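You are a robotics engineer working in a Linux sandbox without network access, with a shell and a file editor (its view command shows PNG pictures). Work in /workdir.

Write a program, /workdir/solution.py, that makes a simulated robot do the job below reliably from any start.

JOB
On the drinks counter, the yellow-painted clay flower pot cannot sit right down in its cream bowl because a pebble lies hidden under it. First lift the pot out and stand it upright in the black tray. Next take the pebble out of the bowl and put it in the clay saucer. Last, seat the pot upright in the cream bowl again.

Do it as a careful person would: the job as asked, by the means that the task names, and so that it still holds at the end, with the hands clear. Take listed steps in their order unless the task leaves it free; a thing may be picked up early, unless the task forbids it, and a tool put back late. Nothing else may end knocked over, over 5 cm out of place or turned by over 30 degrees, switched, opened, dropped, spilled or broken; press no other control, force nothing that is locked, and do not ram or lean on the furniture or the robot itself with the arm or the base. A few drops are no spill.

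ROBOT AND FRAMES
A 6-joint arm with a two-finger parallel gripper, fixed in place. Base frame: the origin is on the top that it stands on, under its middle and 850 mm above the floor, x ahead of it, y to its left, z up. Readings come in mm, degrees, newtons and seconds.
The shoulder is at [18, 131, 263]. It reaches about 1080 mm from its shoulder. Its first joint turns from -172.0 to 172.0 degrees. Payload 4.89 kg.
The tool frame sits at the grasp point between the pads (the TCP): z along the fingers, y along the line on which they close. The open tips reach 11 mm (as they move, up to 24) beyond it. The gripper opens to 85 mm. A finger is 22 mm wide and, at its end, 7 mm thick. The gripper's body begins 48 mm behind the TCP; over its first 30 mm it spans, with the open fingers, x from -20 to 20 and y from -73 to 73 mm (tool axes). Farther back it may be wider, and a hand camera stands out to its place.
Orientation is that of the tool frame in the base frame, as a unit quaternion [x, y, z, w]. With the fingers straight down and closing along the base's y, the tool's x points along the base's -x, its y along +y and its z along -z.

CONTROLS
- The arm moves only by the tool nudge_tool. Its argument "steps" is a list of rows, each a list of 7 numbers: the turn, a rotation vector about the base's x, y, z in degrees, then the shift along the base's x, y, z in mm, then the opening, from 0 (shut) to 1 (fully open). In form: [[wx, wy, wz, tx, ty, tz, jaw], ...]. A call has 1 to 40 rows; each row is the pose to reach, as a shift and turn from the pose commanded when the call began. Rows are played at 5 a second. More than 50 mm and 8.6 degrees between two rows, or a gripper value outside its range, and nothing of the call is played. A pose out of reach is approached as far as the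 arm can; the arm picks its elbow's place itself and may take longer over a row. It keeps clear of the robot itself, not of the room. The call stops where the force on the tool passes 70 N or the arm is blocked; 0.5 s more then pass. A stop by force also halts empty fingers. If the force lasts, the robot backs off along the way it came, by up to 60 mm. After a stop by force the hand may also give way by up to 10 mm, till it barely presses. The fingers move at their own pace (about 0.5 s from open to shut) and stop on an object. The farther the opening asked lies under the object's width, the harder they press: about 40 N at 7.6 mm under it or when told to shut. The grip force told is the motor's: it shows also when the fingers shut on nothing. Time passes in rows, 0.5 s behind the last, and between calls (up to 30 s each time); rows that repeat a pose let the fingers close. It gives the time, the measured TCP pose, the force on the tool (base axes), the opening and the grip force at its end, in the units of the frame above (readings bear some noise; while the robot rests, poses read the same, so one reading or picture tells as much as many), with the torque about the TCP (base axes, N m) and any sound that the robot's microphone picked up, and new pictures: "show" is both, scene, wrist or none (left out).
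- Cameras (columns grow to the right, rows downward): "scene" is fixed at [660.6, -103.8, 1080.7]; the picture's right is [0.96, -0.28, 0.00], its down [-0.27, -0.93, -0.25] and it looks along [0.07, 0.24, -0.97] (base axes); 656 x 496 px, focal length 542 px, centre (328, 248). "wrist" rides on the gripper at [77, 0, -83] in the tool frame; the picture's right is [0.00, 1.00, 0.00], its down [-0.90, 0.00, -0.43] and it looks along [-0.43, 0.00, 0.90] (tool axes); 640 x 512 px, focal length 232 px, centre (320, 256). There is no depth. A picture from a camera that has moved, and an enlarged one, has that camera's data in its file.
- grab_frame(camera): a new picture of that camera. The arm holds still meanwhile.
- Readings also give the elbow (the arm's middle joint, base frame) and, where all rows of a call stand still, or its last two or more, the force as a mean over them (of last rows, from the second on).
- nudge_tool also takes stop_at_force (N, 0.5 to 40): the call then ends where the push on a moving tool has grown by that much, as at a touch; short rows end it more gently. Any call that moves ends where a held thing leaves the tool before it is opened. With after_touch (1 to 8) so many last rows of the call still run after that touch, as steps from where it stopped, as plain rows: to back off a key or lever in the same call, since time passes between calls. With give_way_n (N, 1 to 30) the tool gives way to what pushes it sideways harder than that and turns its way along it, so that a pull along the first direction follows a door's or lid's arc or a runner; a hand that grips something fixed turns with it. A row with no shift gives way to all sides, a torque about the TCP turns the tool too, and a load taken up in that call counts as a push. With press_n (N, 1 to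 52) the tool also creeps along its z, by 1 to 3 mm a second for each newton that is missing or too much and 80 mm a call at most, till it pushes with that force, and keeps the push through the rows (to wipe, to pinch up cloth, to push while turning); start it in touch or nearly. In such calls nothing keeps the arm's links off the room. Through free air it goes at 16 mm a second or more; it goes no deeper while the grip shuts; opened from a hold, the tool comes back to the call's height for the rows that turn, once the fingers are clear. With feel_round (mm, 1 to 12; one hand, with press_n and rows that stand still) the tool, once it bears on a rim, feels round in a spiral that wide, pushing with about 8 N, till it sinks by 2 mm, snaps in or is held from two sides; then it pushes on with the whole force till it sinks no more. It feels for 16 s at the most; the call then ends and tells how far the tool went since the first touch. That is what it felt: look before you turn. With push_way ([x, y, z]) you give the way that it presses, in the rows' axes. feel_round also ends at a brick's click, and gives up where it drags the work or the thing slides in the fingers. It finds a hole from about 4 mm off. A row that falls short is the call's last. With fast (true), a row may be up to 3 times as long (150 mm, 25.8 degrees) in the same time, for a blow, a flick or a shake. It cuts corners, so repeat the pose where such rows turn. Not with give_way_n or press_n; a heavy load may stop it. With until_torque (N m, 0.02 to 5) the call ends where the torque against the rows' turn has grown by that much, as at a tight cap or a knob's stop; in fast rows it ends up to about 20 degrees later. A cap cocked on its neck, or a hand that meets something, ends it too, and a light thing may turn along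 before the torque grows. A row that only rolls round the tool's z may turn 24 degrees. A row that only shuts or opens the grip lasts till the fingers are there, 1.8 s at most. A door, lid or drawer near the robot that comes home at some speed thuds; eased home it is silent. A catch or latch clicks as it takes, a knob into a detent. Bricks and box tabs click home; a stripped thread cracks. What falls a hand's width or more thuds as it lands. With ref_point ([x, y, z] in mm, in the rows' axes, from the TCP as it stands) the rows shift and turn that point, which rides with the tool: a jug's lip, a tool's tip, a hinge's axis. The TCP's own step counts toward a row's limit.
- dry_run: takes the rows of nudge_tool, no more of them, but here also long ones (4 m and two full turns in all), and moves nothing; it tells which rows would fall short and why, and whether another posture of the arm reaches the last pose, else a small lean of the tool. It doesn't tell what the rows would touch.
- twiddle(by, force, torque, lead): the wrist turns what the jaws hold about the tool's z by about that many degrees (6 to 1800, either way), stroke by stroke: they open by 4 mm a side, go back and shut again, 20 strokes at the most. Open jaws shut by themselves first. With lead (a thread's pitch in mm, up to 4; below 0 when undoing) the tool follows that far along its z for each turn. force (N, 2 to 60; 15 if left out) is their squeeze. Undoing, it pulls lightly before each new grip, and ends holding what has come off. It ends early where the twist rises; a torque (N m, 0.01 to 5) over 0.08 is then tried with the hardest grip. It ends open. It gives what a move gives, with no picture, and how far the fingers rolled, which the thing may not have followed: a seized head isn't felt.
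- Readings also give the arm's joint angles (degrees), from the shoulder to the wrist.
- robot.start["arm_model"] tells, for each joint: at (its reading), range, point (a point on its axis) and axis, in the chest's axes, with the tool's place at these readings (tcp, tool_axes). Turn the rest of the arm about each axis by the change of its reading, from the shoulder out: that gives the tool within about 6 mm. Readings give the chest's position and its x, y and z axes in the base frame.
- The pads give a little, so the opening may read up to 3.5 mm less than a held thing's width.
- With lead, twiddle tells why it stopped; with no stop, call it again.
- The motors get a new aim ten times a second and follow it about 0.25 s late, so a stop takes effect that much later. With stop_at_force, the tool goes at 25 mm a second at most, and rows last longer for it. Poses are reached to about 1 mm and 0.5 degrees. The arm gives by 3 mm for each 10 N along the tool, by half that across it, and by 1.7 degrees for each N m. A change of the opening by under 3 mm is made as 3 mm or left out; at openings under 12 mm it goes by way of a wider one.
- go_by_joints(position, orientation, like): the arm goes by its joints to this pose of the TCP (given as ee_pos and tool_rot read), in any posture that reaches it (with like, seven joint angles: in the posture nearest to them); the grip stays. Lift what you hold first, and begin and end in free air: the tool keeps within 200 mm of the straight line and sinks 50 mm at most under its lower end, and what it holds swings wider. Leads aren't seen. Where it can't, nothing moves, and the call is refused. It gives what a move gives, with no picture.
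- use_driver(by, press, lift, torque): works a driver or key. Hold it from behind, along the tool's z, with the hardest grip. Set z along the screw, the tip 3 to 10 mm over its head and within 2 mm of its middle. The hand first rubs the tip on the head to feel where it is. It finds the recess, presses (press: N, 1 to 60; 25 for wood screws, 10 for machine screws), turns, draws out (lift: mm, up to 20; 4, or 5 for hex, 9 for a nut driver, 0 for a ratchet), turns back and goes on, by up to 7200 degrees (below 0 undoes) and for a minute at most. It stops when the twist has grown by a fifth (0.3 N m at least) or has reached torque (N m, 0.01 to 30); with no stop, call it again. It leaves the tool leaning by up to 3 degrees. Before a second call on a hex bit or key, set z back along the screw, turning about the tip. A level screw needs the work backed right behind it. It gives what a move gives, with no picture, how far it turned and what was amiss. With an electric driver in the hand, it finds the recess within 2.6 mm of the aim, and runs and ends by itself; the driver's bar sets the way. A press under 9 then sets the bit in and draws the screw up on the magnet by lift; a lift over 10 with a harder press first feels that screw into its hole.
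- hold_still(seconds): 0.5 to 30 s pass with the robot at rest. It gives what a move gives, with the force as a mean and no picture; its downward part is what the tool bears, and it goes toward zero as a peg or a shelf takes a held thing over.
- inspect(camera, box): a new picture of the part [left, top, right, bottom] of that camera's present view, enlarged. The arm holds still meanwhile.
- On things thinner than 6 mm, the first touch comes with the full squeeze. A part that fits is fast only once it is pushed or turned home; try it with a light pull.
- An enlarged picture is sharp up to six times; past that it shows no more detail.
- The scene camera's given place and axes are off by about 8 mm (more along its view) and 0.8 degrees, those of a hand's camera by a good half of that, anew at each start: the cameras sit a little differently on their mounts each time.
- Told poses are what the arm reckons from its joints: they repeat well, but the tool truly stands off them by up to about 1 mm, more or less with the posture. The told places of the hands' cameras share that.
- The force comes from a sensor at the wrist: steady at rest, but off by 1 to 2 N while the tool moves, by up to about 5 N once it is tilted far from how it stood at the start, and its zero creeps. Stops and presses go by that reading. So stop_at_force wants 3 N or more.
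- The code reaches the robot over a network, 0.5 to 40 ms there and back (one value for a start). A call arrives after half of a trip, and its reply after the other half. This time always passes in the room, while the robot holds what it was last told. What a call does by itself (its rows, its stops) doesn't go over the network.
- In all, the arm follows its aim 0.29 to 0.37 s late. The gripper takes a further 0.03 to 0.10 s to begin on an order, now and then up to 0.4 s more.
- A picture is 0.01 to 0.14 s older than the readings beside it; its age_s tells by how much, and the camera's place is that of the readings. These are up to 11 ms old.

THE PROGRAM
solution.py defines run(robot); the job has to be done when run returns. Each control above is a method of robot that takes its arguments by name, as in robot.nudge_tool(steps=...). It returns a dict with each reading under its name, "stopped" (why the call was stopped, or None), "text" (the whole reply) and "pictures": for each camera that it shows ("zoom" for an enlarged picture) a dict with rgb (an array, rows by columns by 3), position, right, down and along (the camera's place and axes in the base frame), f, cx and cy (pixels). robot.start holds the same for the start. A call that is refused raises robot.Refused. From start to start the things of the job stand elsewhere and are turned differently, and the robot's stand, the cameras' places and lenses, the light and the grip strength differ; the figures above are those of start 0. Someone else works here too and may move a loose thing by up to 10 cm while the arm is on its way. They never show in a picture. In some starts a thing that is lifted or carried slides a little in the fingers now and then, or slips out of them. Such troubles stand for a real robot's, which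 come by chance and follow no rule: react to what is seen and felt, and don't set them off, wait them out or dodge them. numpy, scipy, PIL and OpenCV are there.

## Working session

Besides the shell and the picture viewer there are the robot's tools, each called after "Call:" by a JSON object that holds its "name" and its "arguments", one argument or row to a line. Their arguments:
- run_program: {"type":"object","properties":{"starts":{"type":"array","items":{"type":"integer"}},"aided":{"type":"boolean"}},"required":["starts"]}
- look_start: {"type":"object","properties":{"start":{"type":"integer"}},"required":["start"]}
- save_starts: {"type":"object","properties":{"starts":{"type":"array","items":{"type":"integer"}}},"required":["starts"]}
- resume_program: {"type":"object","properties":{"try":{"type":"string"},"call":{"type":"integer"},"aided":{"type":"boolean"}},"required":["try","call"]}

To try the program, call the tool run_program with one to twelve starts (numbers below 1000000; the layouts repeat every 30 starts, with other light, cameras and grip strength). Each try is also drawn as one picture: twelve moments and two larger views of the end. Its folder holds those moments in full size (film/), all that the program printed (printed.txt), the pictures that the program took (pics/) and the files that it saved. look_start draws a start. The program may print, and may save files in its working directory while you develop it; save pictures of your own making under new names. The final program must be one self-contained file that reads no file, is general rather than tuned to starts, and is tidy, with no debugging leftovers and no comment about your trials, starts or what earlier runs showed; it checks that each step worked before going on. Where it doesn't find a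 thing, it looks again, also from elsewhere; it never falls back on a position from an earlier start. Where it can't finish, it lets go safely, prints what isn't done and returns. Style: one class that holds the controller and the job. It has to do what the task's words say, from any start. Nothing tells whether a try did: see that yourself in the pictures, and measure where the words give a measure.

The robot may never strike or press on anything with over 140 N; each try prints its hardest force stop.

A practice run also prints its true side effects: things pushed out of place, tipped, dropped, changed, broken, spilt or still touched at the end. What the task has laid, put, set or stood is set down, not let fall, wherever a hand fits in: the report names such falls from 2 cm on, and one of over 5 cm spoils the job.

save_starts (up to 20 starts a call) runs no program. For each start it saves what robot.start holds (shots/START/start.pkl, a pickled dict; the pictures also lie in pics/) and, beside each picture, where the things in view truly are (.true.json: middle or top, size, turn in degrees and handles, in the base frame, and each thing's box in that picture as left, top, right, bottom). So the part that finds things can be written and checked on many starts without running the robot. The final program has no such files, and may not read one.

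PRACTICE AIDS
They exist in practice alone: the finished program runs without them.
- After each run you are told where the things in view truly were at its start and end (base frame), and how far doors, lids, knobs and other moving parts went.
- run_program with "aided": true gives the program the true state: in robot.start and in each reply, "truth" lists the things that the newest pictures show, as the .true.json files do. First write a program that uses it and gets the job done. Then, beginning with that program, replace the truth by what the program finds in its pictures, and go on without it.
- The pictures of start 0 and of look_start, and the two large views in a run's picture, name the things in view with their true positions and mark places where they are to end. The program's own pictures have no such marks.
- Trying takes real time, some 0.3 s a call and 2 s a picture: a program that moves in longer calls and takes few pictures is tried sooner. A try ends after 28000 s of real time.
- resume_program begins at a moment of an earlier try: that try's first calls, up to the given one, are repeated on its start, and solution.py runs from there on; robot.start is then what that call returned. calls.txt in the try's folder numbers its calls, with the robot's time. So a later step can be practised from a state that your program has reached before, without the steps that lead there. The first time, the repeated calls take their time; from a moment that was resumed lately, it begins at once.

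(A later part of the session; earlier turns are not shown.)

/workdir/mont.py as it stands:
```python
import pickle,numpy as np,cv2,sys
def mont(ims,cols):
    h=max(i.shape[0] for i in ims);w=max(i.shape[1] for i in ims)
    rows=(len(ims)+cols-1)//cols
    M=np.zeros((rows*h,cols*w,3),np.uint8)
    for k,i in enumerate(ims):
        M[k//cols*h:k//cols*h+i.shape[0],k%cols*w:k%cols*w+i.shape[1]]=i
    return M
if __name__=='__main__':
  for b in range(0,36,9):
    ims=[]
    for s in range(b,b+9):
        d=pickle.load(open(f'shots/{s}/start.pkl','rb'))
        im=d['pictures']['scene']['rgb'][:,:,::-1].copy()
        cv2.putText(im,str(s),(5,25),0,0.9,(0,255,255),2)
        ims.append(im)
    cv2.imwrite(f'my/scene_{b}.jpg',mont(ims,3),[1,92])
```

View /workdir/my/scene_0.jpg

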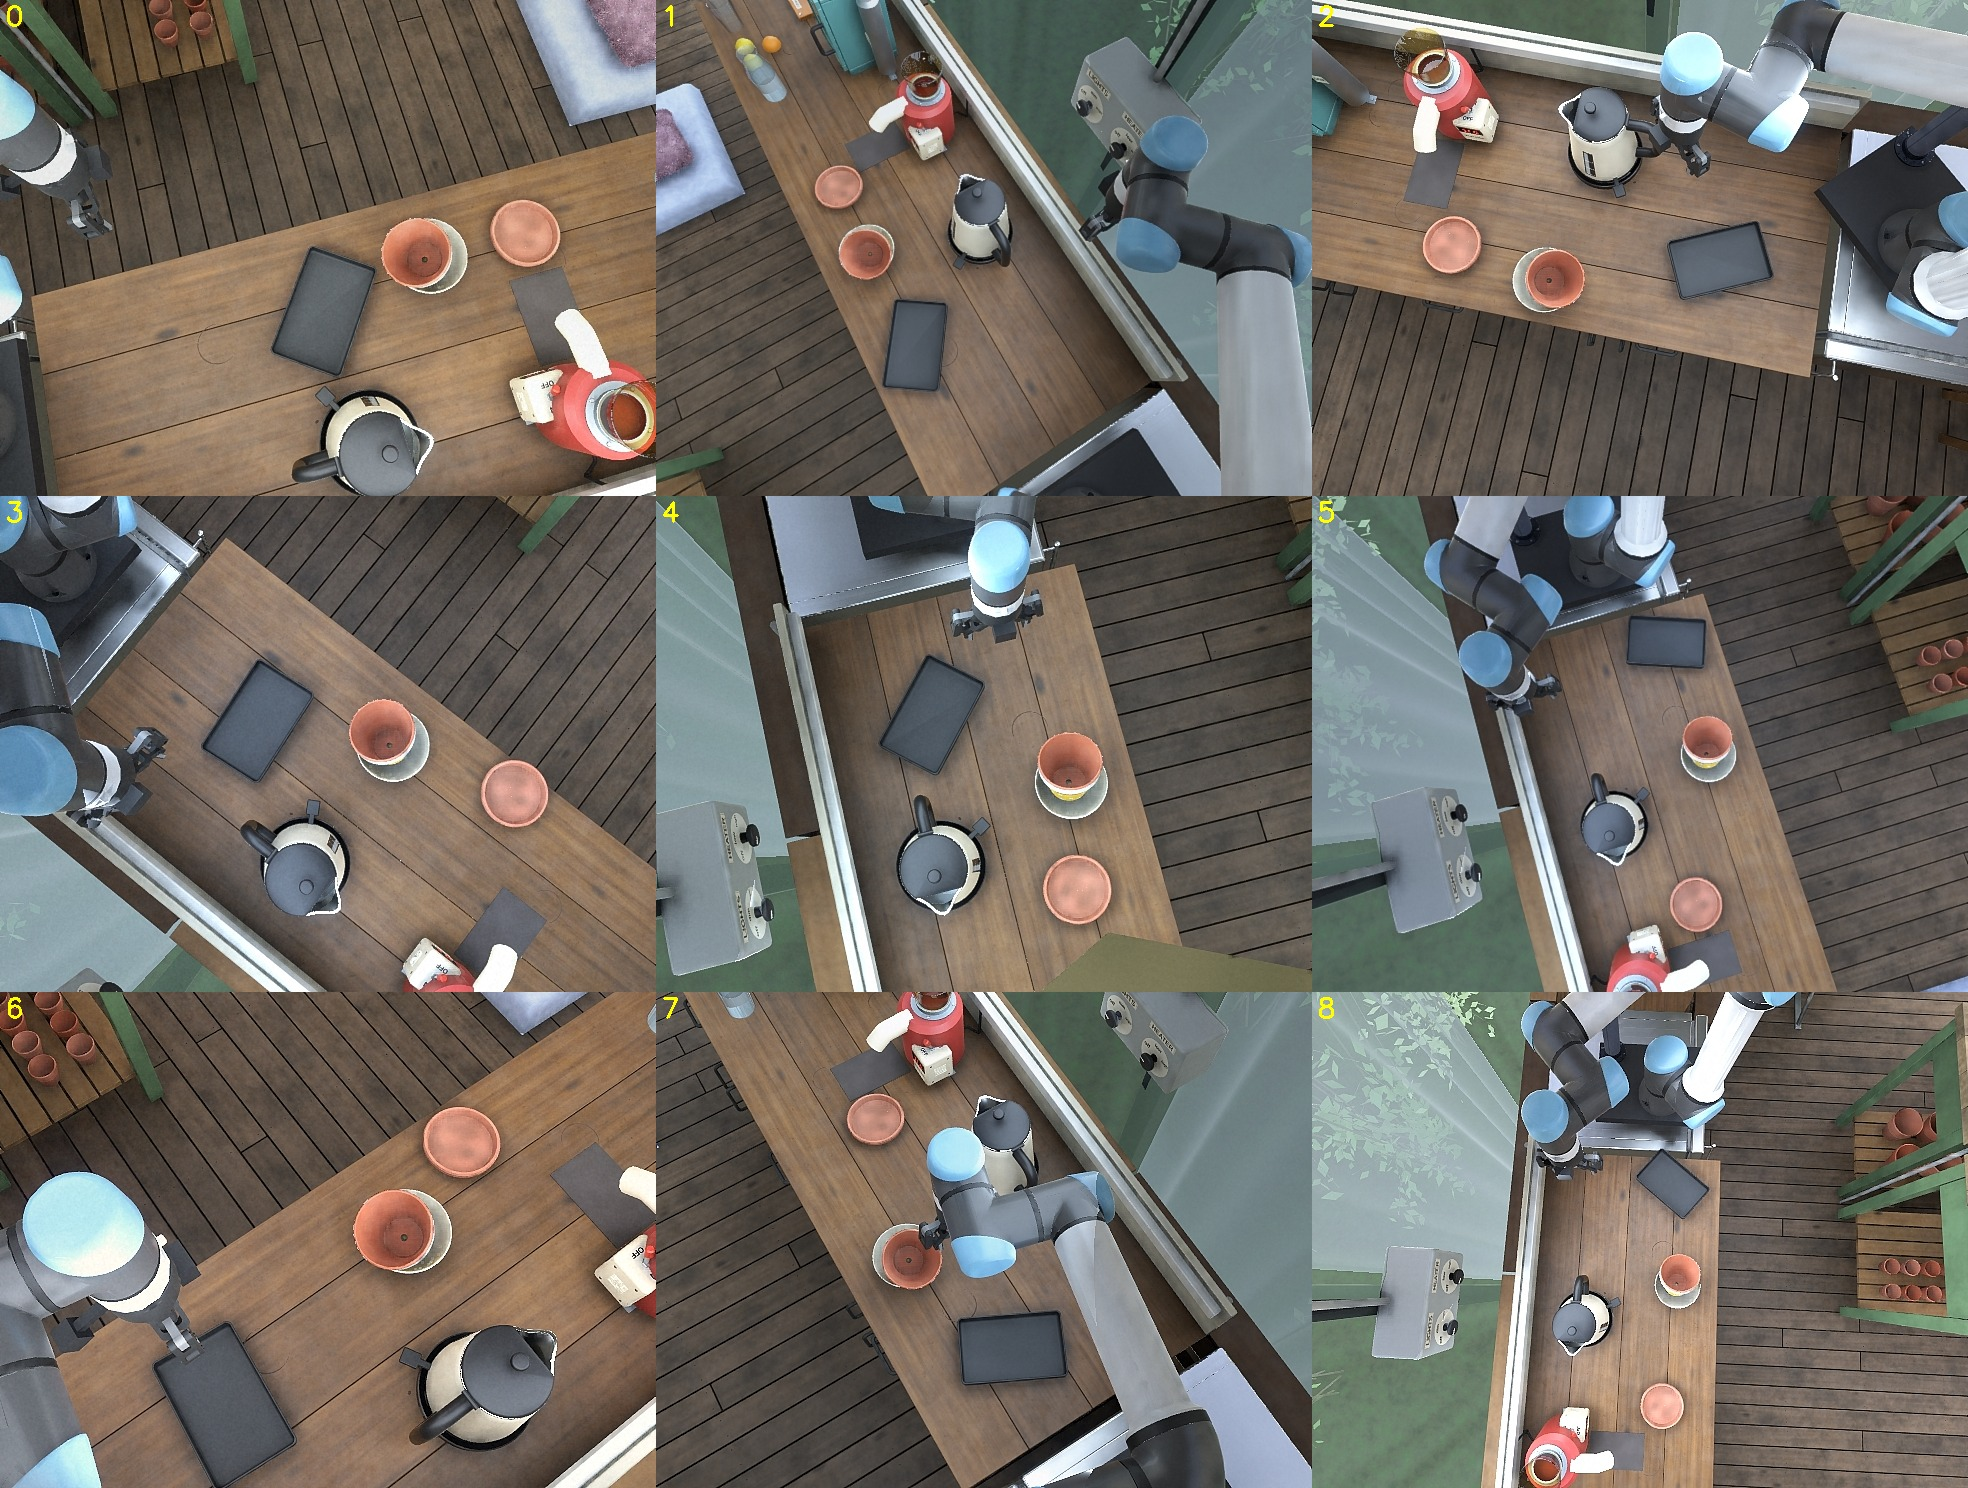

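View /workdir/my/scene_9.jpg

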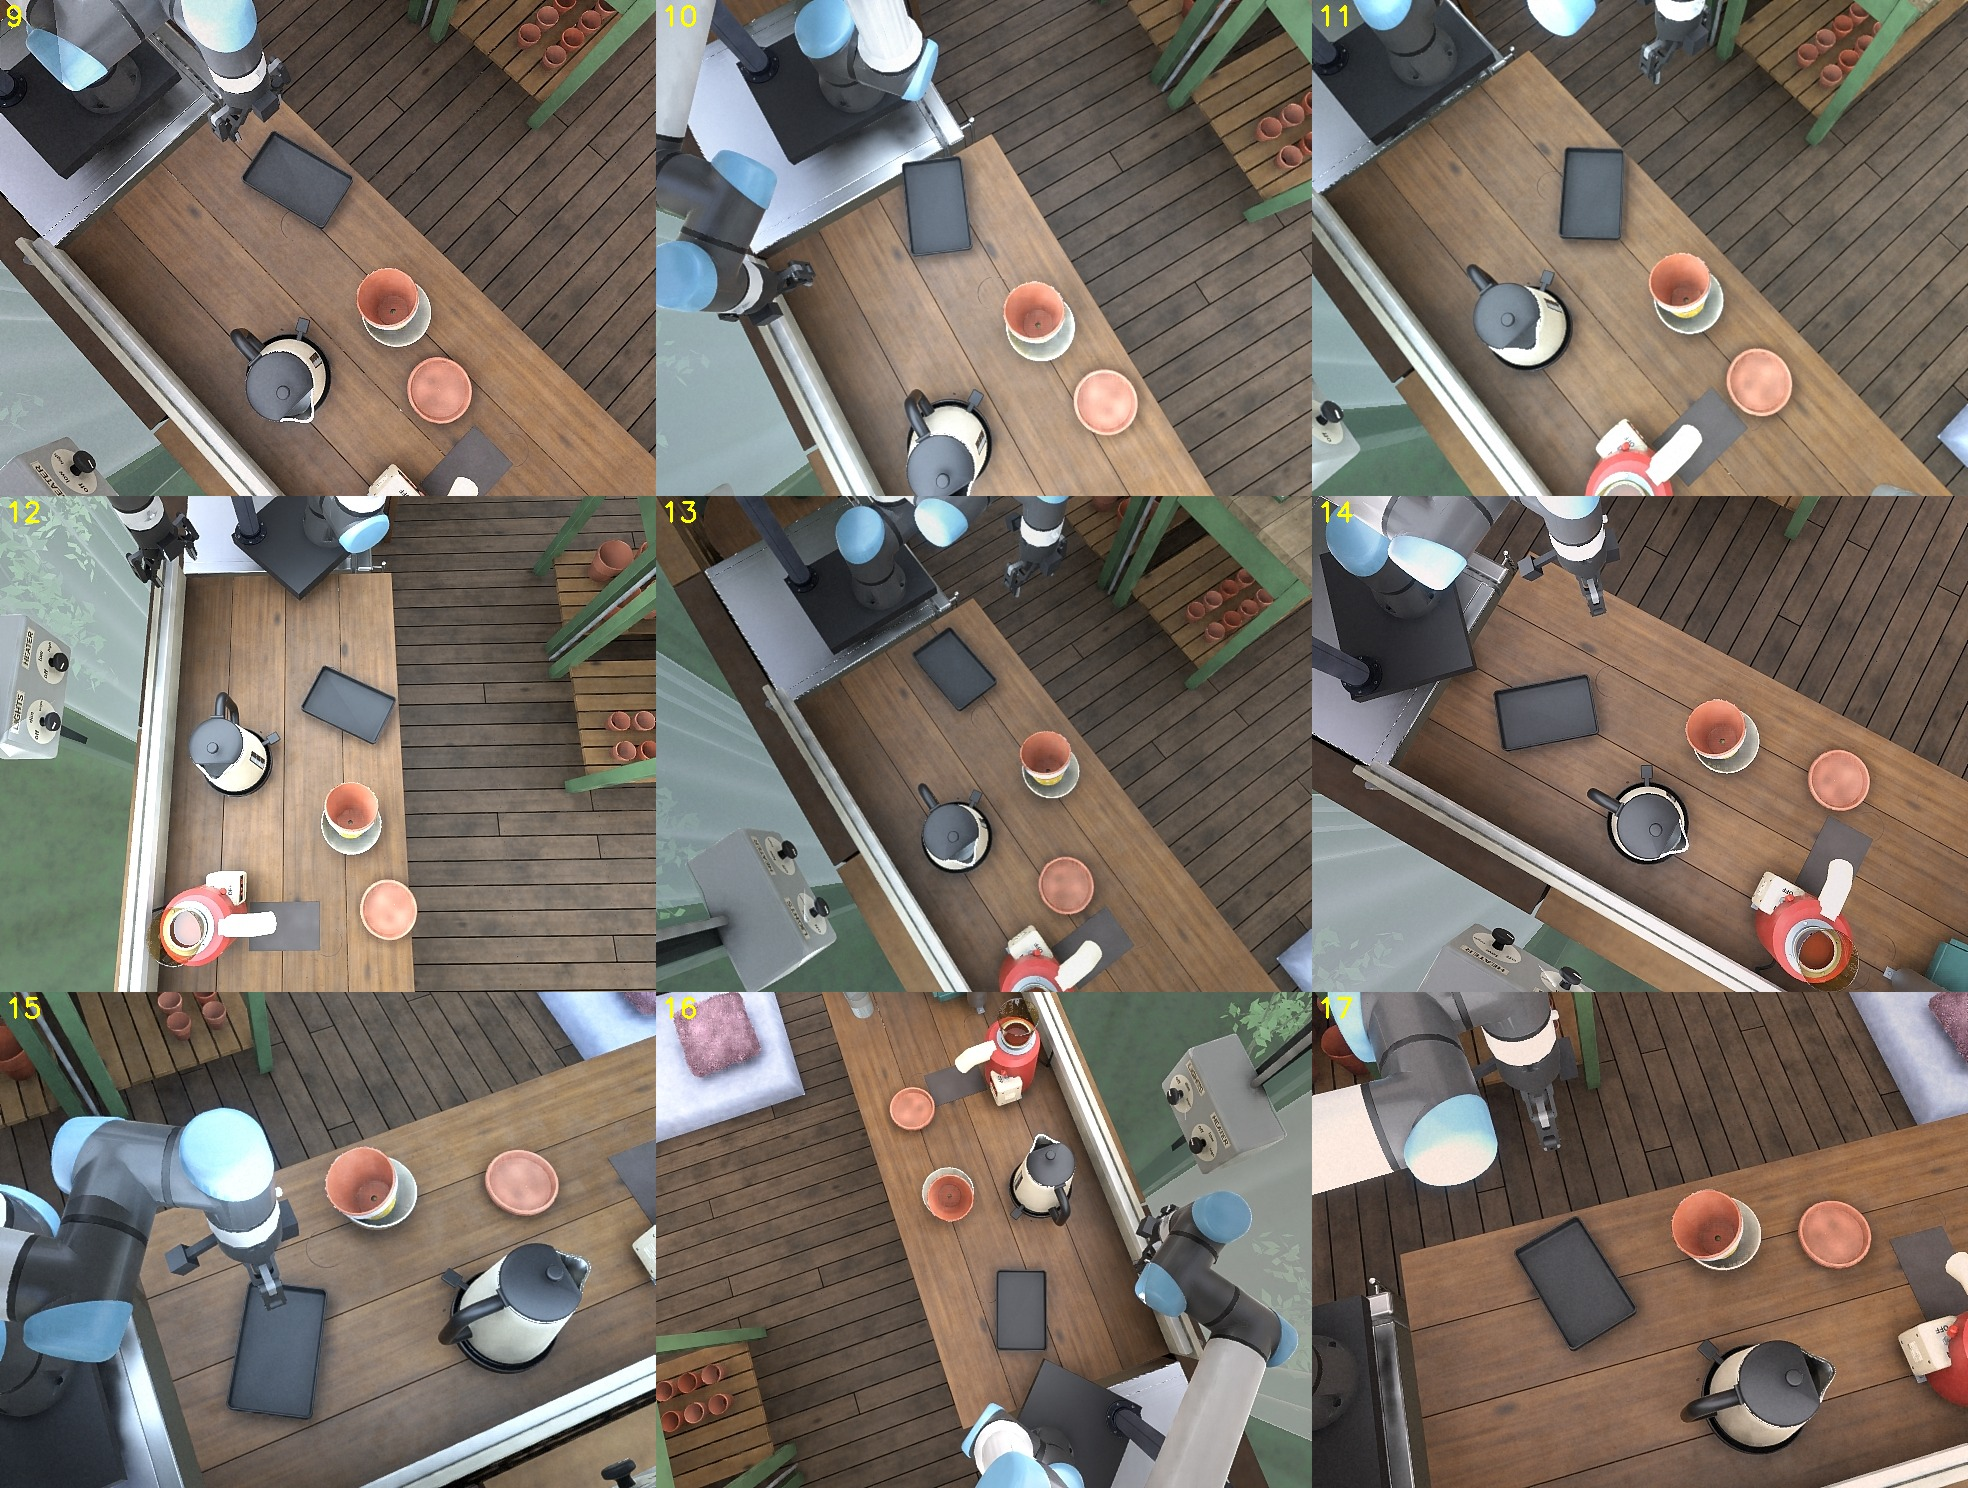

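View /workdir/my/scene_18.jpg

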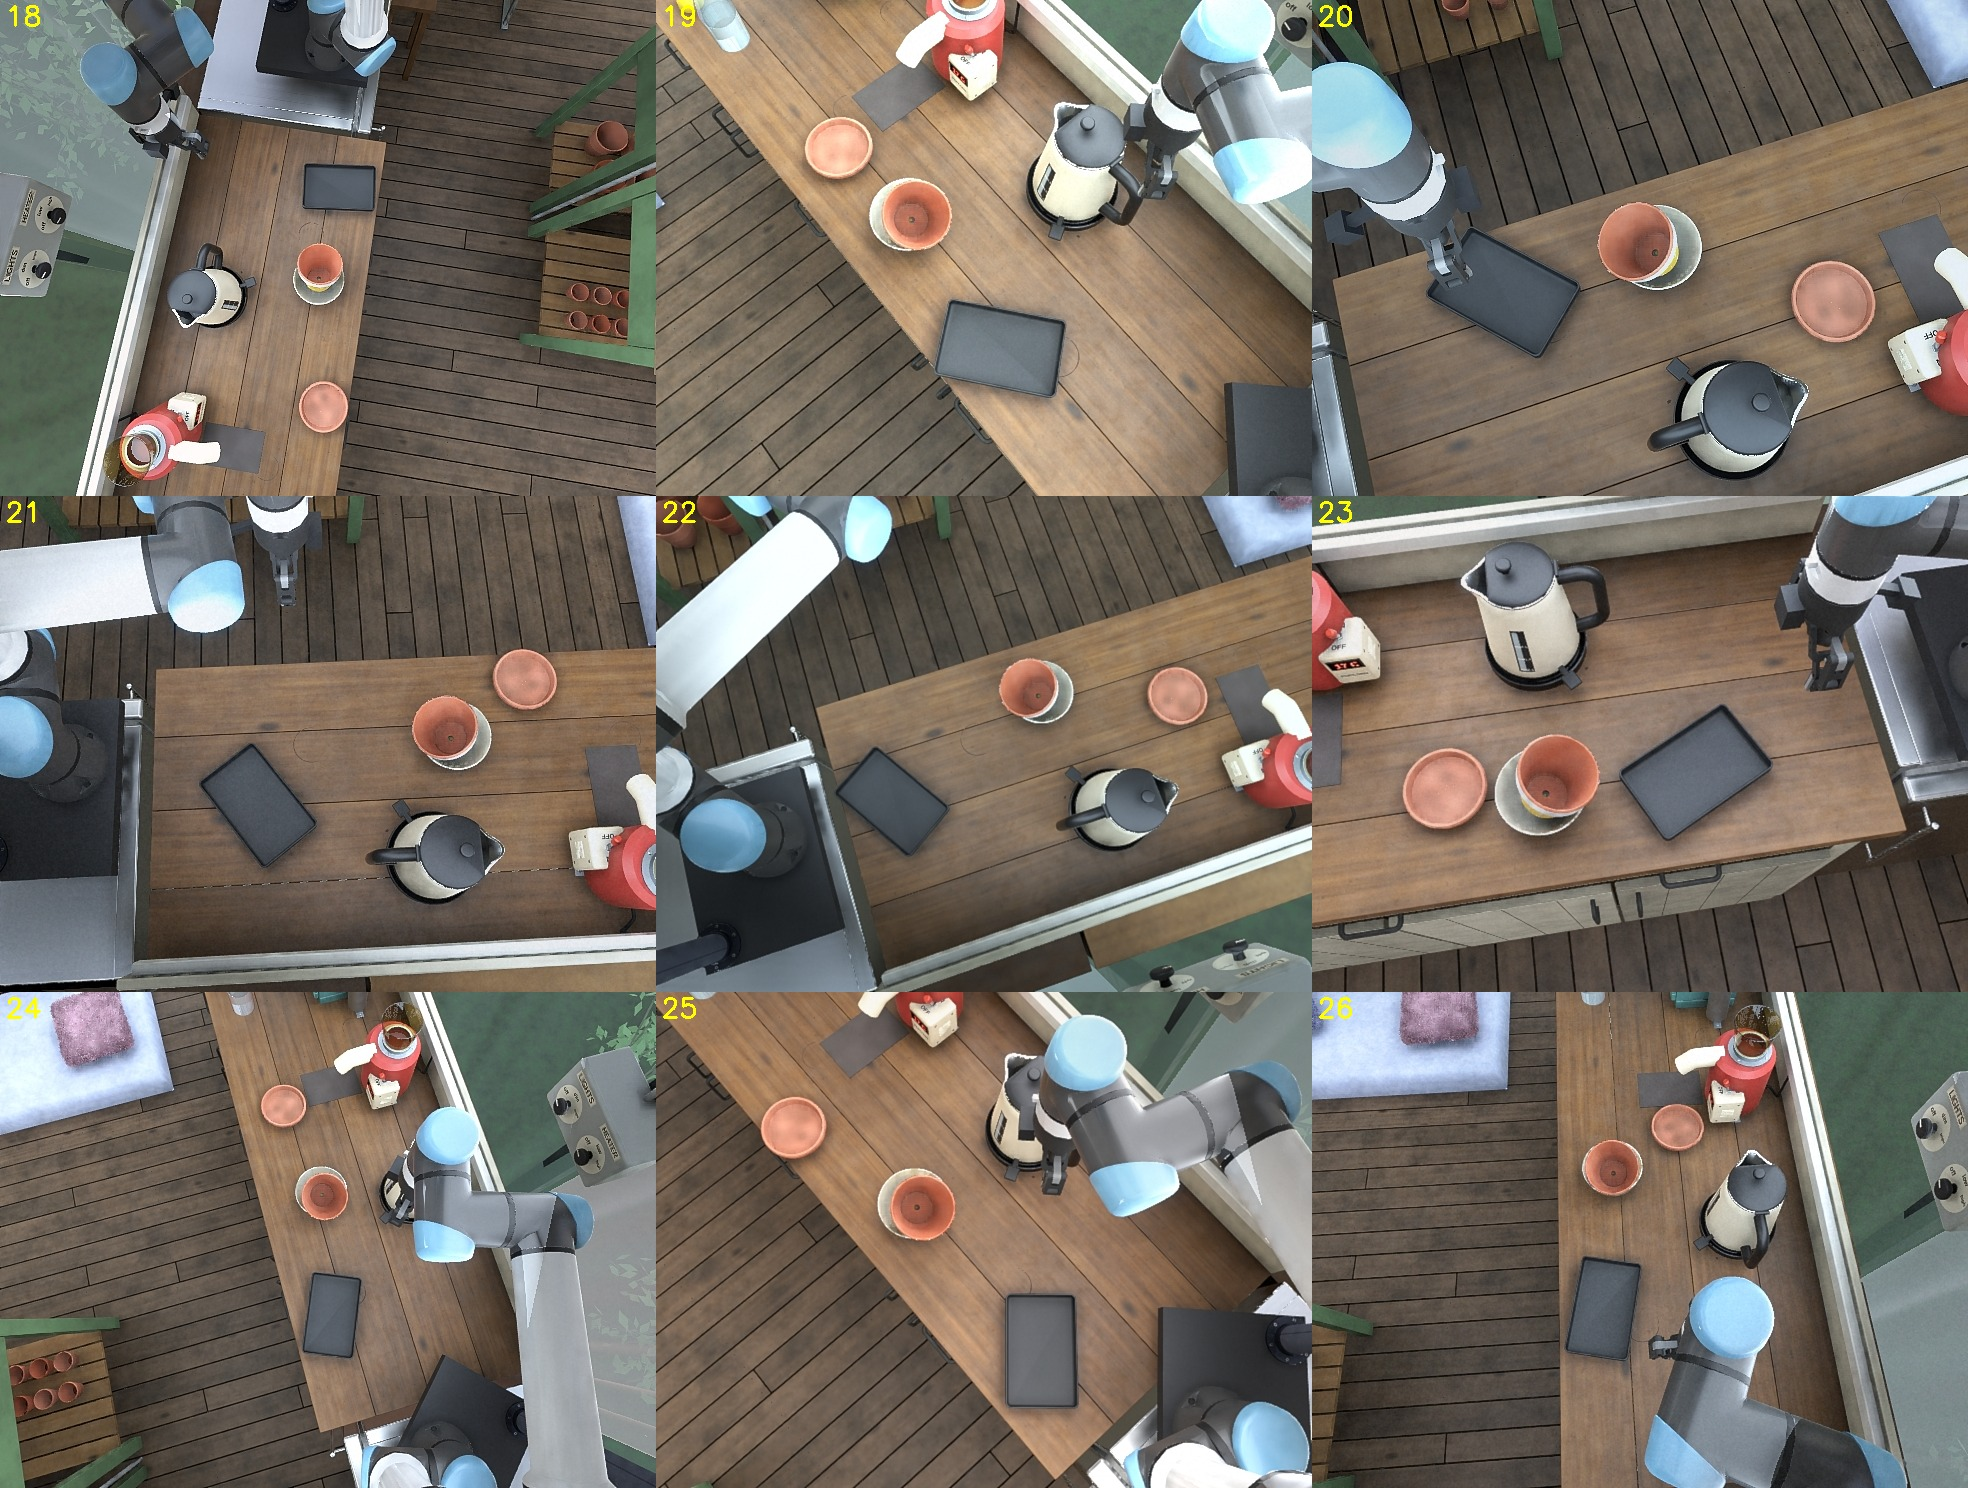

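```bash
cd /workdir; cat > solution.py <<'E'
import numpy as np, os, pickle, sys
from scipy.spatial.transform import Rotation as Rot

def run(robot):
    print(os.getcwd(), os.listdir('.'), sys.version, [a for a in dir(robot) if not a.startswith('_')])
    st = robot.start
    T = {t['name']: t for t in st['truth']} if isinstance(st['truth'], list) else st['truth']
    print(st['truth'])
    pot = np.array(T['painted flower pot']['centre'])
    b = T['painted flower pot']['box']
    r = robot.inspect(camera='scene', box=[b[0]-20, b[1]-20, b[2]+30, b[3]+20])
    print({k: v for k, v in r.items() if k not in ('pictures','truth')})
    print({k: (v if k != 'rgb' else v.shape) for k, v in r['pictures']['zoom'].items()})
    cur = [np.array(st['ee_pos']), Rot.from_quat(st['tool_rot'])]
    def go(p, R, jaw=1, show='both'):
        dp = np.array(p)-cur[0]; w = (R*cur[1].inv()).as_rotvec(degrees=True)
        n = int(max(np.linalg.norm(dp)/40, np.linalg.norm(w)/7))+1
        r = robot.nudge_tool(steps=[[*(w*k/n), *(dp*k/n), jaw] for k in range(1, n+1)], show=show)
        cur[:] = [np.array(p), R]
        print(r['text'])
        return r
    D = Rot.from_quat([0,1,0,0])
    r = go(pot+[-60,0,180], D)
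    print({k: v for k, v in r.items() if k not in ('pictures',)})
    r = robot.inspect(camera='wrist', box=[200,130,440,330])
    print({k: (v if k != 'rgb' else v.shape) for k, v in r['pictures']['zoom'].items()})
    r = go(pot+[-100,0,130], Rot.from_euler('y',-20,degrees=True)*D)
    r = go(pot+[-30,-120,120], Rot.from_euler('z',90,degrees=True)*Rot.from_euler('y',-20,degrees=True)*D)
    r = robot.dry_run(steps=[[0,0,0,100,0,0,1],[0,0,0,300,0,0,1]])
    print({k: v for k, v in r.items() if k not in ('pictures',)})
    pickle.dump(r, open('x.pkl','wb'))
E
```

```text
(no output)
```

Call:
{"name": "run_program", "arguments": {
  "starts": [5],
  "aided": true
}}

```text
start 5: the program crashed; ended at 0 s after 0 calls; force stops 0; side effects: none; picture: runs/003_start5/film.png
truly, at the start (base frame, mm): painted flower pot middle [634.0, 129.0, 107.0], turned -89.0 degrees; soil block tray middle [314.0, 122.0, 43.0], turned 70.0 degrees; large clay saucer middle [1015.0, -14.0, 41.0], turned 153.0 degrees; snack bowl middle [653.0, 130.0, 61.0], turned -90.0 degrees; patio heater dial middle [645.0, -395.0, 425.0], turned to -0.0 degrees (shut 0.0, open 140.0); kettle lid middle [755.0, -161.0, 245.0], turned to -0.0 degrees (shut 0.0, open 82.0); kettle middle [727.0, -160.0, 144.0], turned -180.0 degrees; festoon dimmer dial middle [755.0, -395.0, 425.0], turned to -0.0 degrees (shut 0.0, open 140.0); kettle switch middle [703.0, -63.0, 68.0], turned to 0.0 degrees (shut 0.0, open 14.0); kettle base middle [758.0, -160.0, 42.0], turned 180.0 degrees
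truly, at the end (base frame, mm): painted flower pot middle [634.0, 129.0, 107.0], turned -89.0 degrees; soil block tray middle [314.0, 122.0, 43.0], turned 70.0 degrees; large clay saucer middle [1015.0, -14.0, 41.0], turned 153.0 degrees; snack bowl middle [653.0, 130.0, 61.0], turned -90.0 degrees; patio heater dial middle [645.0, -395.0, 425.0], turned to -0.0 degrees (shut 0.0, open 140.0); kettle lid middle [755.0, -161.0, 245.0], turned to -0.0 degrees (shut 0.0, open 82.0); kettle middle [727.0, -160.0, 144.0], turned -180.0 degrees; festoon dimmer dial middle [755.0, -395.0, 425.0], turned to -0.0 degrees (shut 0.0, open 140.0); kettle switch middle [703.0, -63.0, 68.0], turned to 0.0 degrees (shut 0.0, open 14.0); kettle base middle [758.0, -160.0, 42.0], turned 180.0 degrees
truly, parts that move: patio heater dial turns from 0 (shut) to 140 (open) degrees: -0 at the start, -0 to -0 on the way, -0 at the end; kettle lid turns from 0 (shut) to 82 (open) degrees: -0 at the start, -0 to -0 on the way, -0 at the end; festoon dimmer dial turns from 0 (shut) to 140 (open) degrees: -0 at the start, -0 to -0 on the way, -0 at the end; kettle switch turns from 0 (shut) to 14 (open) degrees: 0 at the start, 0 to 0 on the way, 0 at the end
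/workdir/runs/003_start5 ['.link', 'solution.py', 'printed.txt', 'pics'] 3.13.15 (main, Aug  5 2026, 12:25:43) [GCC 15.3.0] ['Refused', 'start']
[{'name': 'painted flower pot', 'centre': [634.0, 129.0, 107.0], 'size': [121.0, 121.0, 107.0], 'yaw': -89.0, 'tilt': 20, 'foot_top_z': [35.0, 178.0]}, {'name': 'soil block tray', 'centre': [314.0, 122.0, 43.0], 'size': [220.0, 140.0, 25.0], 'yaw': 70.0, 'tilt': 0, 'foot_top_z': [30.0, 55.0]}, {'name': 'large clay saucer', 'centre': [1015.0, -14.0, 41.0], 'size': [136.0, 129.0, 23.0], 'yaw': 153.0, 'tilt': 0, 'foot_top_z': [30.0, 53.0]}, {'name': 'snack bowl', 'centre': [653.0, 130.0, 61.0], 'size': [144.0, 140.0, 61.0], 'yaw': -90.0, 'tilt': 0, 'foot_top_z': [30.0, 91.0]}, {'name': 'patio heater dial', 'centre': [645.0, -395.0, 425.0], 'handles': [[645.0, -391.0, 425.0]], 'moves': 'turns', 'axis': [0.0, -1.0, 0.0], 'pivot': [645.0, -410.0, 425.0], 'now': -0.0, 'shut_open': [0.0, 140.0]}, {'name': 'kettle lid', 'centre': [755.0, -161.0, 245.0], 'handles': [[771.0, -160.0, 268.0]], 'moves': 'turns', 'axis': [0.0, -1.0, 0.0], 'pivot': [696.0, -160.0, 245.0], 'now': -0.0, 'shut_open': [0.0, 82.0]}, {'name': 'kettle', 'centre': [727.0, -160.0, 144.0], 'size': [219.0, 156.0, 196.0], 'yaw': -180.0, 'tilt': 0, 'foot_top_z': [46.0, 242.0], 'handles': [[633.0, -160.0, 159.0]]}, {'name': 'festoon dimmer dial', 'centre': [755.0, -395.0, 425.0], 'handles': [[755.0, -391.0, 425.0]], 'moves': 'turns', 'axis': [0.0, -1.0, 0.0], 'pivot': [755.0, -410.0, 425.0], 'now': -0.0, 'shut_open': [0.0, 140.0]}, {'name': 'kettle switch', 'centre': [703.0, -63.0, 68.0], 'handles': [[700.0, -59.0, 72.0]], 'moves': 'turns', 'axis': [-0.87, -0.5, 0.0], 'pivot': [722.0, -97.0, 68.0], 'now': 0.0, 'shut_open': [0.0, 14.0]}, {'name': 'kettle base', 'centre': [758.0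, -160.0, 42.0], 'size': [179.0, 179.0, 23.0], 'yaw': 180.0, 'tilt': 0, 'foot_top_z': [30.0, 53.0]}]
Traceback (most recent call last):
  File "solution.py", line 10, in run
    b = T['painted flower pot']['box']
        ~~~~~~~~~~~~~~~~~~~~~~~^^^^^^^
KeyError: 'box'
```

```bash
cd /workdir; cat > solution.py <<'E'
import numpy as np, os, pickle, sys
from scipy.spatial.transform import Rotation as Rot

def run(robot):
    log=open('log.txt','w')
    def P(*a): print(*a,file=log,flush=True)
    st = robot.start
    T = {t['name']: t for t in st['truth']}
    pot = np.array(T['painted flower pot']['centre'])
    c=st['pictures']['scene']; d=pot-c['position']
    u,v=c['cx']+c['f']*d@c['right']/(d@c['along']),c['cy']+c['f']*d@c['down']/(d@c['along'])
    r = robot.inspect(camera='scene', box=[int(u-50),int(v-40),int(u+50),int(v+40)])
    P({k: v for k, v in r.items() if k not in ('pictures','truth')})
    P({k: (v if k != 'rgb' else v.shape) for k, v in r['pictures']['zoom'].items()})
    cur = [np.array(st['ee_pos']), Rot.from_quat(st['tool_rot'])]
    def go(p, R, jaw=1, show='both'):
        dp = np.array(p)-cur[0]; w = (R*cur[1].inv()).as_rotvec(degrees=True)
        n = int(max(np.linalg.norm(dp)/40, np.linalg.norm(w)/7))+1
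        r = robot.nudge_tool(steps=[[*(w*k/n), *(dp*k/n), jaw] for k in range(1, n+1)], show=show)
        cur[:] = [np.array(p), R]
        P(p, r['text'])
        return r
    D = Rot.from_quat([0,1,0,0])
    r = go(pot+[-60,0,180], D)
    P({k: v for k, v in r.items() if k not in ('pictures','truth')})
    r = robot.inspect(camera='wrist', box=[200,130,440,330])
    P({k: (v if k != 'rgb' else v.shape) for k, v in r['pictures']['zoom'].items()})
    r = go(pot+[-100,0,130], Rot.from_euler('y',-20,degrees=True)*D)
    r = go(pot+[0,100,120], Rot.from_euler('z',-90,degrees=True)*Rot.from_euler('y',-20,degrees=True)*D)
    r = robot.dry_run(steps=[[0,0,0,100,0,0,1],[0,0,0,500,0,0,1]])
    P({k: v for k, v in r.items() if k not in ('pictures','truth')})
E
```

```text
(no output)
```

Call:
{"name": "run_program", "arguments": {
  "starts": [9],
  "aided": true
}}

```text
start 9: the program ran to its end; ended at 7 s after 6 calls; force stops 0; side effects: none; picture: runs/004_start9/film.png
truly, at the start (base frame, mm): painted flower pot middle [851.0, 95.0, 107.0], turned -89.0 degrees; soil block tray middle [507.0, 156.0, 43.0], turned -166.0 degrees; large clay saucer middle [1051.0, 48.0, 41.0], turned -99.0 degrees; snack bowl middle [870.0, 96.0, 61.0], turned -90.0 degrees
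truly, at the end (base frame, mm): painted flower pot middle [851.0, 95.0, 107.0], turned -89.0 degrees; soil block tray middle [507.0, 156.0, 43.0], turned -166.0 degrees; painted pebble middle [871.0, 97.0, 46.0], turned -89.0 degrees; large clay saucer middle [1051.0, 48.0, 41.0], turned -99.0 degrees; snack bowl middle [870.0, 96.0, 61.0], turned -90.0 degrees; kettle switch middle [752.0, -64.0, 68.0], turned to 0.0 degrees (shut 0.0, open 14.0); kettle lid middle [804.0, -161.0, 245.0], turned to -0.0 degrees (shut 0.0, open 82.0); kettle middle [777.0, -160.0, 144.0], turned 180.0 degrees; kettle base middle [808.0, -160.0, 42.0], turned 180.0 degrees; drink mats drawer middle [597.0, 86.0, -93.0], slid to 0.0 (shut 0.0, open 330.0)
truly, parts that move: kettle lid turns from 0 (shut) to 82 (open) degrees: -0 at the start, -0 to -0 on the way, -0 at the end; kettle switch turns from 0 (shut) to 14 (open) degrees: 0 at the start, 0 to 0 on the way, 0 at the end; drink mats drawer slides from 0 (shut) to 330 (open) mm: 0 at the start, 0 to 0 on the way, 0 at the end
```

```bash
cd /workdir/runs/004_start9; ls -R . | head -60; cut -c1-900 log.txt; cat calls.txt | cut -c1-200; cd /workdir; python3 -c "
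import glob,cv2
from mont import mont
fs=sorted(glob.glob('runs/004_start9/pics/*.png'))
fs=[f for f in fs if 'scene' not in f.split('/')[-1] and '000' not in f]
print(fs,[cv2.imread(f).shape for f in fs])
cv2.imwrite('my/a.jpg',mont([cv2.imread(f) for f in fs],3),[1,92])"
```

```text
.:
calls.txt
film
film.png
log.txt
pics
printed.txt
solution.py

./film:
00_0s.png
01_0s.png
02_3s.png
03_3s.png
04_3s.png
05_4s.png
06_4s.png
07_7s.png
08_7s.png
09_7s.png
10_7s.png
11_7s.png

./pics:
000_scene.json
000_scene.png
000_wrist.json
000_wrist.png
001_zoom.json
001_zoom.png
002_scene.json
002_scene.png
002_wrist.json
002_wrist.png
003_zoom.json
003_zoom.png
004_scene.json
004_scene.png
004_wrist.json
004_wrist.png
005_scene.json
005_scene.png
005_wrist.json
005_wrist.png
{'stopped': None, 'text': '6.20 times; it has an f, cx and cy of its own', '6.20 times; it has an f, cx and cy of its own': ''}
{'position': array([ 802.6,  -33.5, 1144.2]), 'right': array([0.7017, 0.7124, 0.    ]), 'down': array([ 0.7017, -0.6911, -0.1731]), 'along': array([-0.1233,  0.1215, -0.9849]), 'f': 3107.8, 'cx': -50.2, 'cy': -124.0, 'age_s': 0.016, 'rgb': (496, 656, 3)}
[791.  95. 287.] clock: 2.6
ee_pos: [791.0, 94.9, 287.5]
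tool_rot: [0.0, 1.0, 0.0, -0.002]
contact_force: [0.7, 0.0, -0.5]
moment: [-0.01, 0.1, 0.0]
finger_gap: 85.0
gripper_force: 0.1
joint angles: [-3.1, 34.8, 0.0, 67.3, 101.9, 90.0, -3.0]
elbow: [302.8, -5.9, 612.0]
joints allow a turn about the tool's z of: [170.0, -170.0]
chest position: [0.1, -0.1, 263.0]
chest axes: [[1.0, 0.0, 0.0], [0.0, 1.0, 0.0], [0.0, 0.0, 1.0]]
{'stopped': None, 'text': "clock: 2.6\nee_pos: [791.0, 94.9, 287.5]\ntool_rot: [0.0, 1.0, 0.0, -0.002]\ncontact_force: [0.7, 0.0, -0.5]\nmoment: [-0.01, 0.1, 0.0]\nfinger_gap: 85.0\ngripper_force: 0.1\njoint angles: [-3.1, 34.8, 0.0, 67.3, 101.9, 90.0, -3.0]\nelbow: [302.8, -5.9, 612.0]\njoints allow a turn about the tool's z of: [170.0, -170.0]\nchest position: [0.1, -0.1, 263.0]\nchest axes: [[1.0, 0.0, 0.0], [0.0, 1.0, 0.0], [0.0, 0.0, 1.0]]", 'clock': 2.6, 'ee_pos': [791.0, 94.9, 287.5], 'tool_rot': [0.0, 1.0, 0.0, -0.002], 'contact_force': [0.7, 0.0, -0.5], 'moment': [-0.01, 0.1, 0.0], 'finger_gap': 85.0, 'gripper_force': 0.1, 'joint angles': [-3.1, 34.8, 0.0, 67.3, 101.9, 90.0, -3.0], 'elbow': [302.8, -5.9, 612.0], "joints allow a turn about the tool's z of": [170.0, -170.0], 'chest position': [0.1, -0.1, 263.0], 'chest axes': [[1.0, 0.0, 0.0], [0.0, 1.0, 0.0], [0.0, 0.0, 1.0]]}
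{'position': array([713.9,  94.8, 370.1]), 'right': array([2.1e-03, 1.0e+00, 4.0e-04]), 'down': array([ 0.9047, -0.002 ,  0.4261]), 'along': array([ 4.261e-01, -6.000e-04, -9.047e-01]), 'f': 592.7, 'cx': 320.0, 'cy': 322.6, 'age_s': 0.034, 'rgb': (512, 640, 3)}
[751.  95. 237.] clock: 4.0
ee_pos: [750.6, 95.0, 237.0]
tool_rot: [0.0, 0.985, 0.0, 0.173]
contact_force: [-1.9, -0.6, 0.8]
moment: [0.12, -0.21, 0.01]
finger_gap: 85.0
gripper_force: 0.0
joint angles: [-3.7, 25.1, 0.0, 98.5, 143.5, 88.8, -3.4]
elbow: [240.0, -4.8, 648.0]
joints allow a turn about the tool's z of: [170.0, -170.0]
chest position: [0.1, -0.1, 263.0]
chest axes: [[1.0, 0.0, 0.0], [0.0, 1.0, 0.0], [0.0, 0.0, 1.0]]
[851. 195. 227.] clock: 7.3
ee_pos: [850.2, 195.5, 227.3]
tool_rot: [0.696, 0.697, -0.121, 0.123]
contact_force: [-1.4, 1.5, -1.4]
moment: [-0.23, -0.19, 0.09]
finger_gap: 85.0
gripper_force: 0.0
joint angles: [10.2, 52.9, 0.0, 45.8, 95.1, 109.6, 100.8]
elbow: [391.9, 66.8, 519.9]
joints allow a turn about the tool's z of: [70.0, -270.0]
chest position: [0.1, -0.1, 263.0]
chest axes: [[1.0, 0.0, 0.0], [0.0, 1.0, 0.0], [0.0, 0.0, 1.0]]
{'stopped': None, 'text': 'would fall short: row 1, 2 (row 1: joint 3 at its end (1 is at the shoulder); short by 31.0 mm and 0.0 degrees; no clear posture reaches the last pose from here)', 'would fall short': 'row 1, 2 (row 1: joint 3 at its end (1 is at the shoulder); short by 31.0 mm and 0.0 degrees; no clear posture reaches the last pose from here)'}
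1 0.0 s inspect
2 2.6 s nudge_tool
3 2.6 s inspect
4 4.0 s nudge_tool
5 7.3 s nudge_tool
6 7.3 s dry_run
['runs/004_start9/pics/001_zoom.png', 'runs/004_start9/pics/002_wrist.png', 'runs/004_start9/pics/003_zoom.png', 'runs/004_start9/pics/004_wrist.png', 'runs/004_start9/pics/005_wrist.png'] [(496, 656, 3), (512, 640, 3), (512, 640, 3), (512, 640, 3), (512, 640, 3)]
```

View /workdir/my/a.jpg

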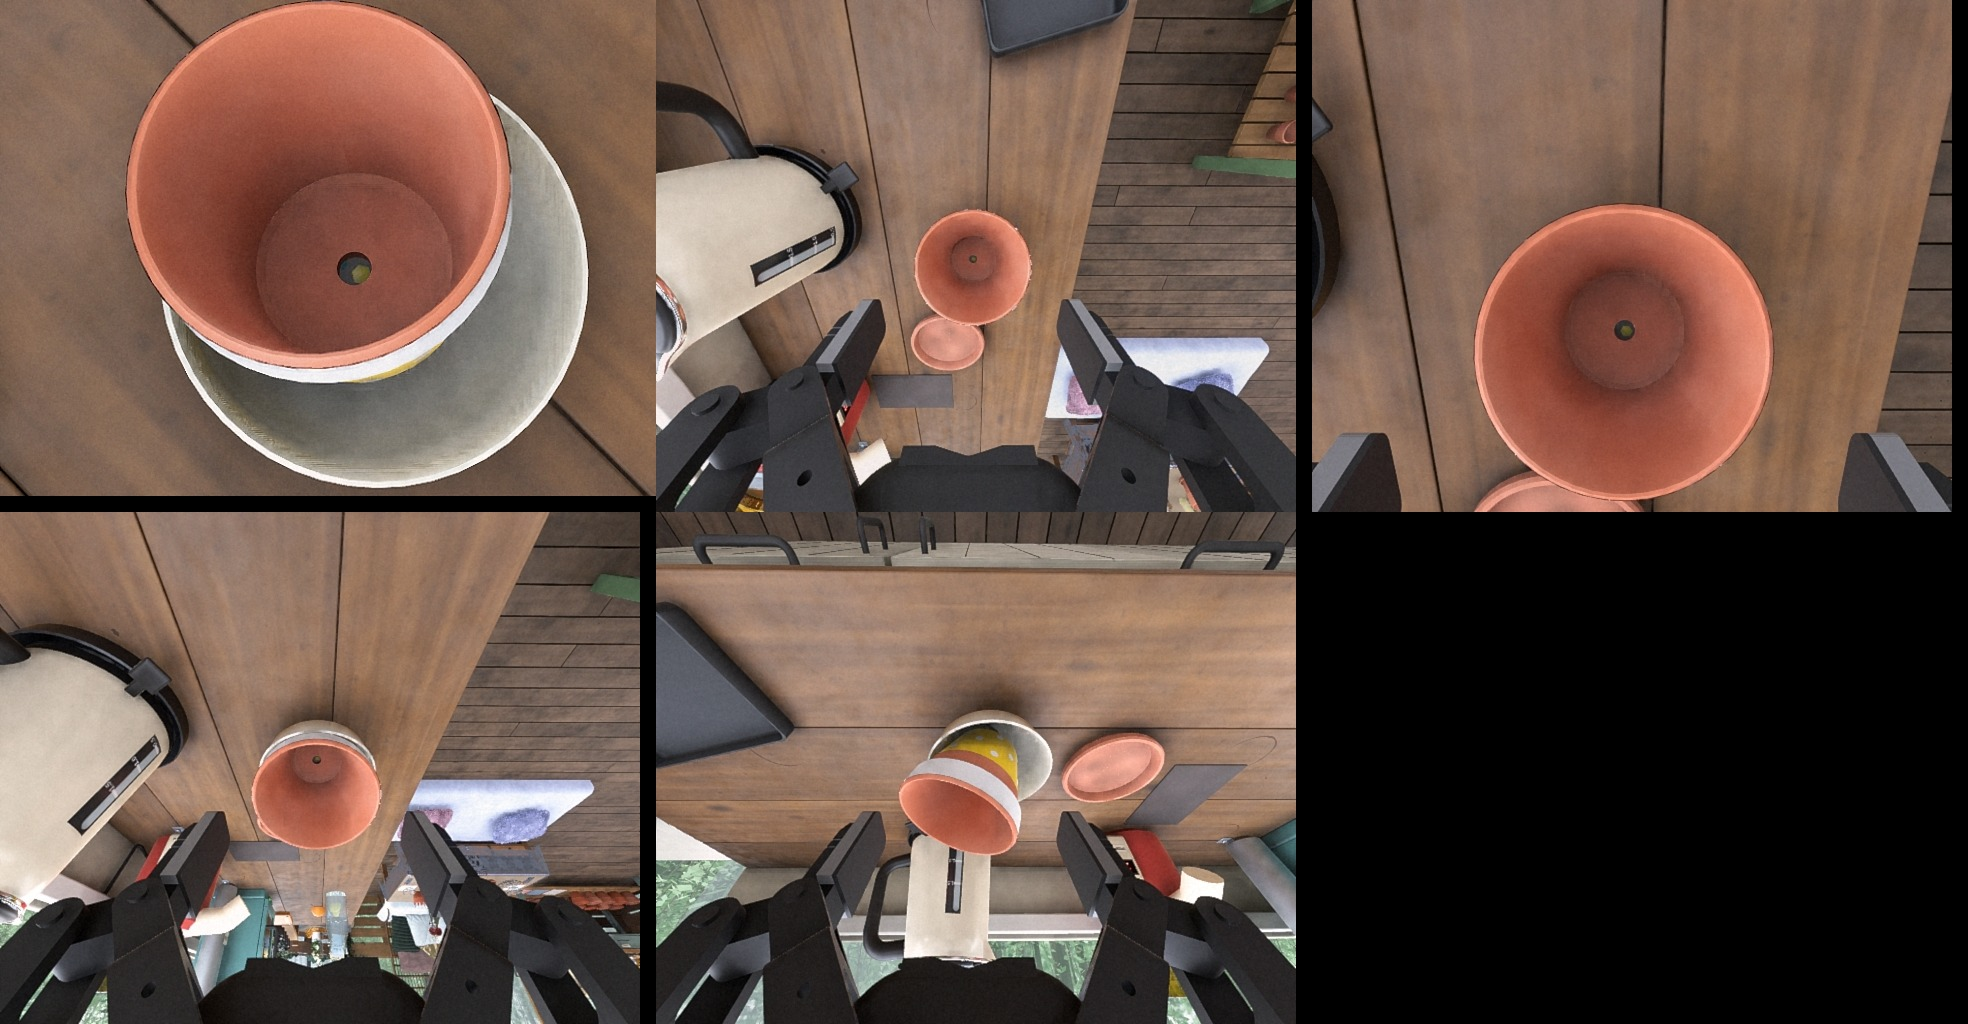

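```bash
cd /workdir; cat > solution.py <<'E'
import numpy as np, os, pickle, sys
from scipy.spatial.transform import Rotation as Rot
def unit(v): v=np.array(v,float); return v/np.linalg.norm(v)
def frame(y,z):
    z=unit(z); y=unit(y-z*(z@y)); return Rot.from_matrix(np.c_[np.cross(y,z),y,z])
Z=np.array([0,0,1.])
def run(robot):
    log=open('log.txt','w')
    def P(*a): print(*a,file=log,flush=True)
    st = robot.start
    T = {t['name']: t for t in st['truth']}
    cur = [np.array(st['ee_pos']), Rot.from_quat(st['tool_rot']),1]
    N=[0]
    def note(tag,r):
        N[0]+=1
        for t in r.get('truth',[]): T[t['name']]=t
        P(N[0],tag,r.get('clock'),r['stopped'],r.get('ee_pos'),'F',r.get('contact_force'),'M',r.get('moment'),'gap',r.get('finger_gap'),r.get('gripper_force'),[k for k in r if 'sound' in k or 'hear' in k])
        if r['pictures']: P('      ',[(n[8:12],T[n]['centre'],T[n]['tilt'],T[n]['yaw']) for n in ['painted flower pot','painted pebble'] if n in T])
    def go(tag,p=None, R=None, jaw=None, show='none',step=30,**k):
        p=cur[0] if p is None else p; R=cur[1] if R is None else R; jaw=cur[2] if jaw is None else jaw
        dp = np.array(p)-cur[0]; w = (R*cur[1].inv()).as_rotvec(degrees=True)
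        n = int(max(np.linalg.norm(dp)/step, np.linalg.norm(w)/6))+1
        r = robot.nudge_tool(steps=[[*(w*k/n), *(dp*k/n), jaw] for k in range(1, n+1)], show=show,**k)
        cur[:] = [np.array(p), R,jaw]
        if r['stopped']: cur[:2]=np.array(r['ee_pos']),Rot.from_quat(r['tool_rot']); P(r['text'])
        note(tag,r)
        return r
    def hold(tag): note(tag,robot.hold_still(seconds=0.5))
    pot = np.array(T['painted flower pot']['centre']); bowl=np.array(T['snack bowl']['centre'])
    tray=np.array(T['soil block tray']['centre']); sau=np.array(T['large clay saucer']['centre'])
    e=unit((bowl-pot)*[1,1,0]); a=unit(Z*np.cos(np.radians(20))-e*np.sin(np.radians(20)))
    u=np.cross(Z,e)
    tau=np.radians(8)
    def grasp(rim,a,u):
        z=-(a*np.cos(tau)+u*np.sin(tau))
        return rim+u*58+z*10, frame(u,z)
    rim=pot+53.5*a
    p,R=grasp(rim,a,u)
    go('over',p+a*120,R,0.5)
    hold('zero')
    go('pre',p+a*40,R,0.5,show='both')
    go('in',p,R,0.5,show='both',stop_at_force=8)
    go('shut',jaw=0,show='both')
    hold('held')
    go('lift',p+Z*30,show='both',step=15)
    hold('w')
    rim2=rim+Z*70+e*15
    p,R=grasp(rim2,Z,u)
    go('upright',p,R,show='both',step=15)
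    hold('w')
    rim3=np.array([tray[0],tray[1],33+107+30])
    p,R=grasp(rim3,Z,u)
    go('carry',p+Z*50,R,show='both')
    go('down',p-Z*15,R,show='both')
    go('touch',p-Z*40,R,show='both',stop_at_force=4,step=3)
    hold('w')
    go('open',jaw=0.5,show='both')
    go('up',cur[0]+Z*100,show='both')
    D=frame(u,-Z)
    go('look',bowl+Z*130-e*20,D,1,show='both')
    note('z',robot.inspect(camera='wrist', box=[220,170,420,330]))
    D2=frame(e,-Z)
    go('look',bowl+Z*90,D2,0.75,show='both')
    peb=np.array(T['painted pebble']['centre'])
    go('pre',peb+Z*35,D2,0.75,show='both')
    go('in',peb+Z*8,D2,0.75,show='both',stop_at_force=5,step=5)
    go('shut',jaw=0.3,show='both')
    go('lift',peb+Z*100,show='both')
    hold('w')
    go('side',np.array([tray[0]+230,tray[1]+50,110]),frame(u,-Z)*Rot.from_euler('y',0,degrees=True),show='both')
E
```

```text
(no output)
```

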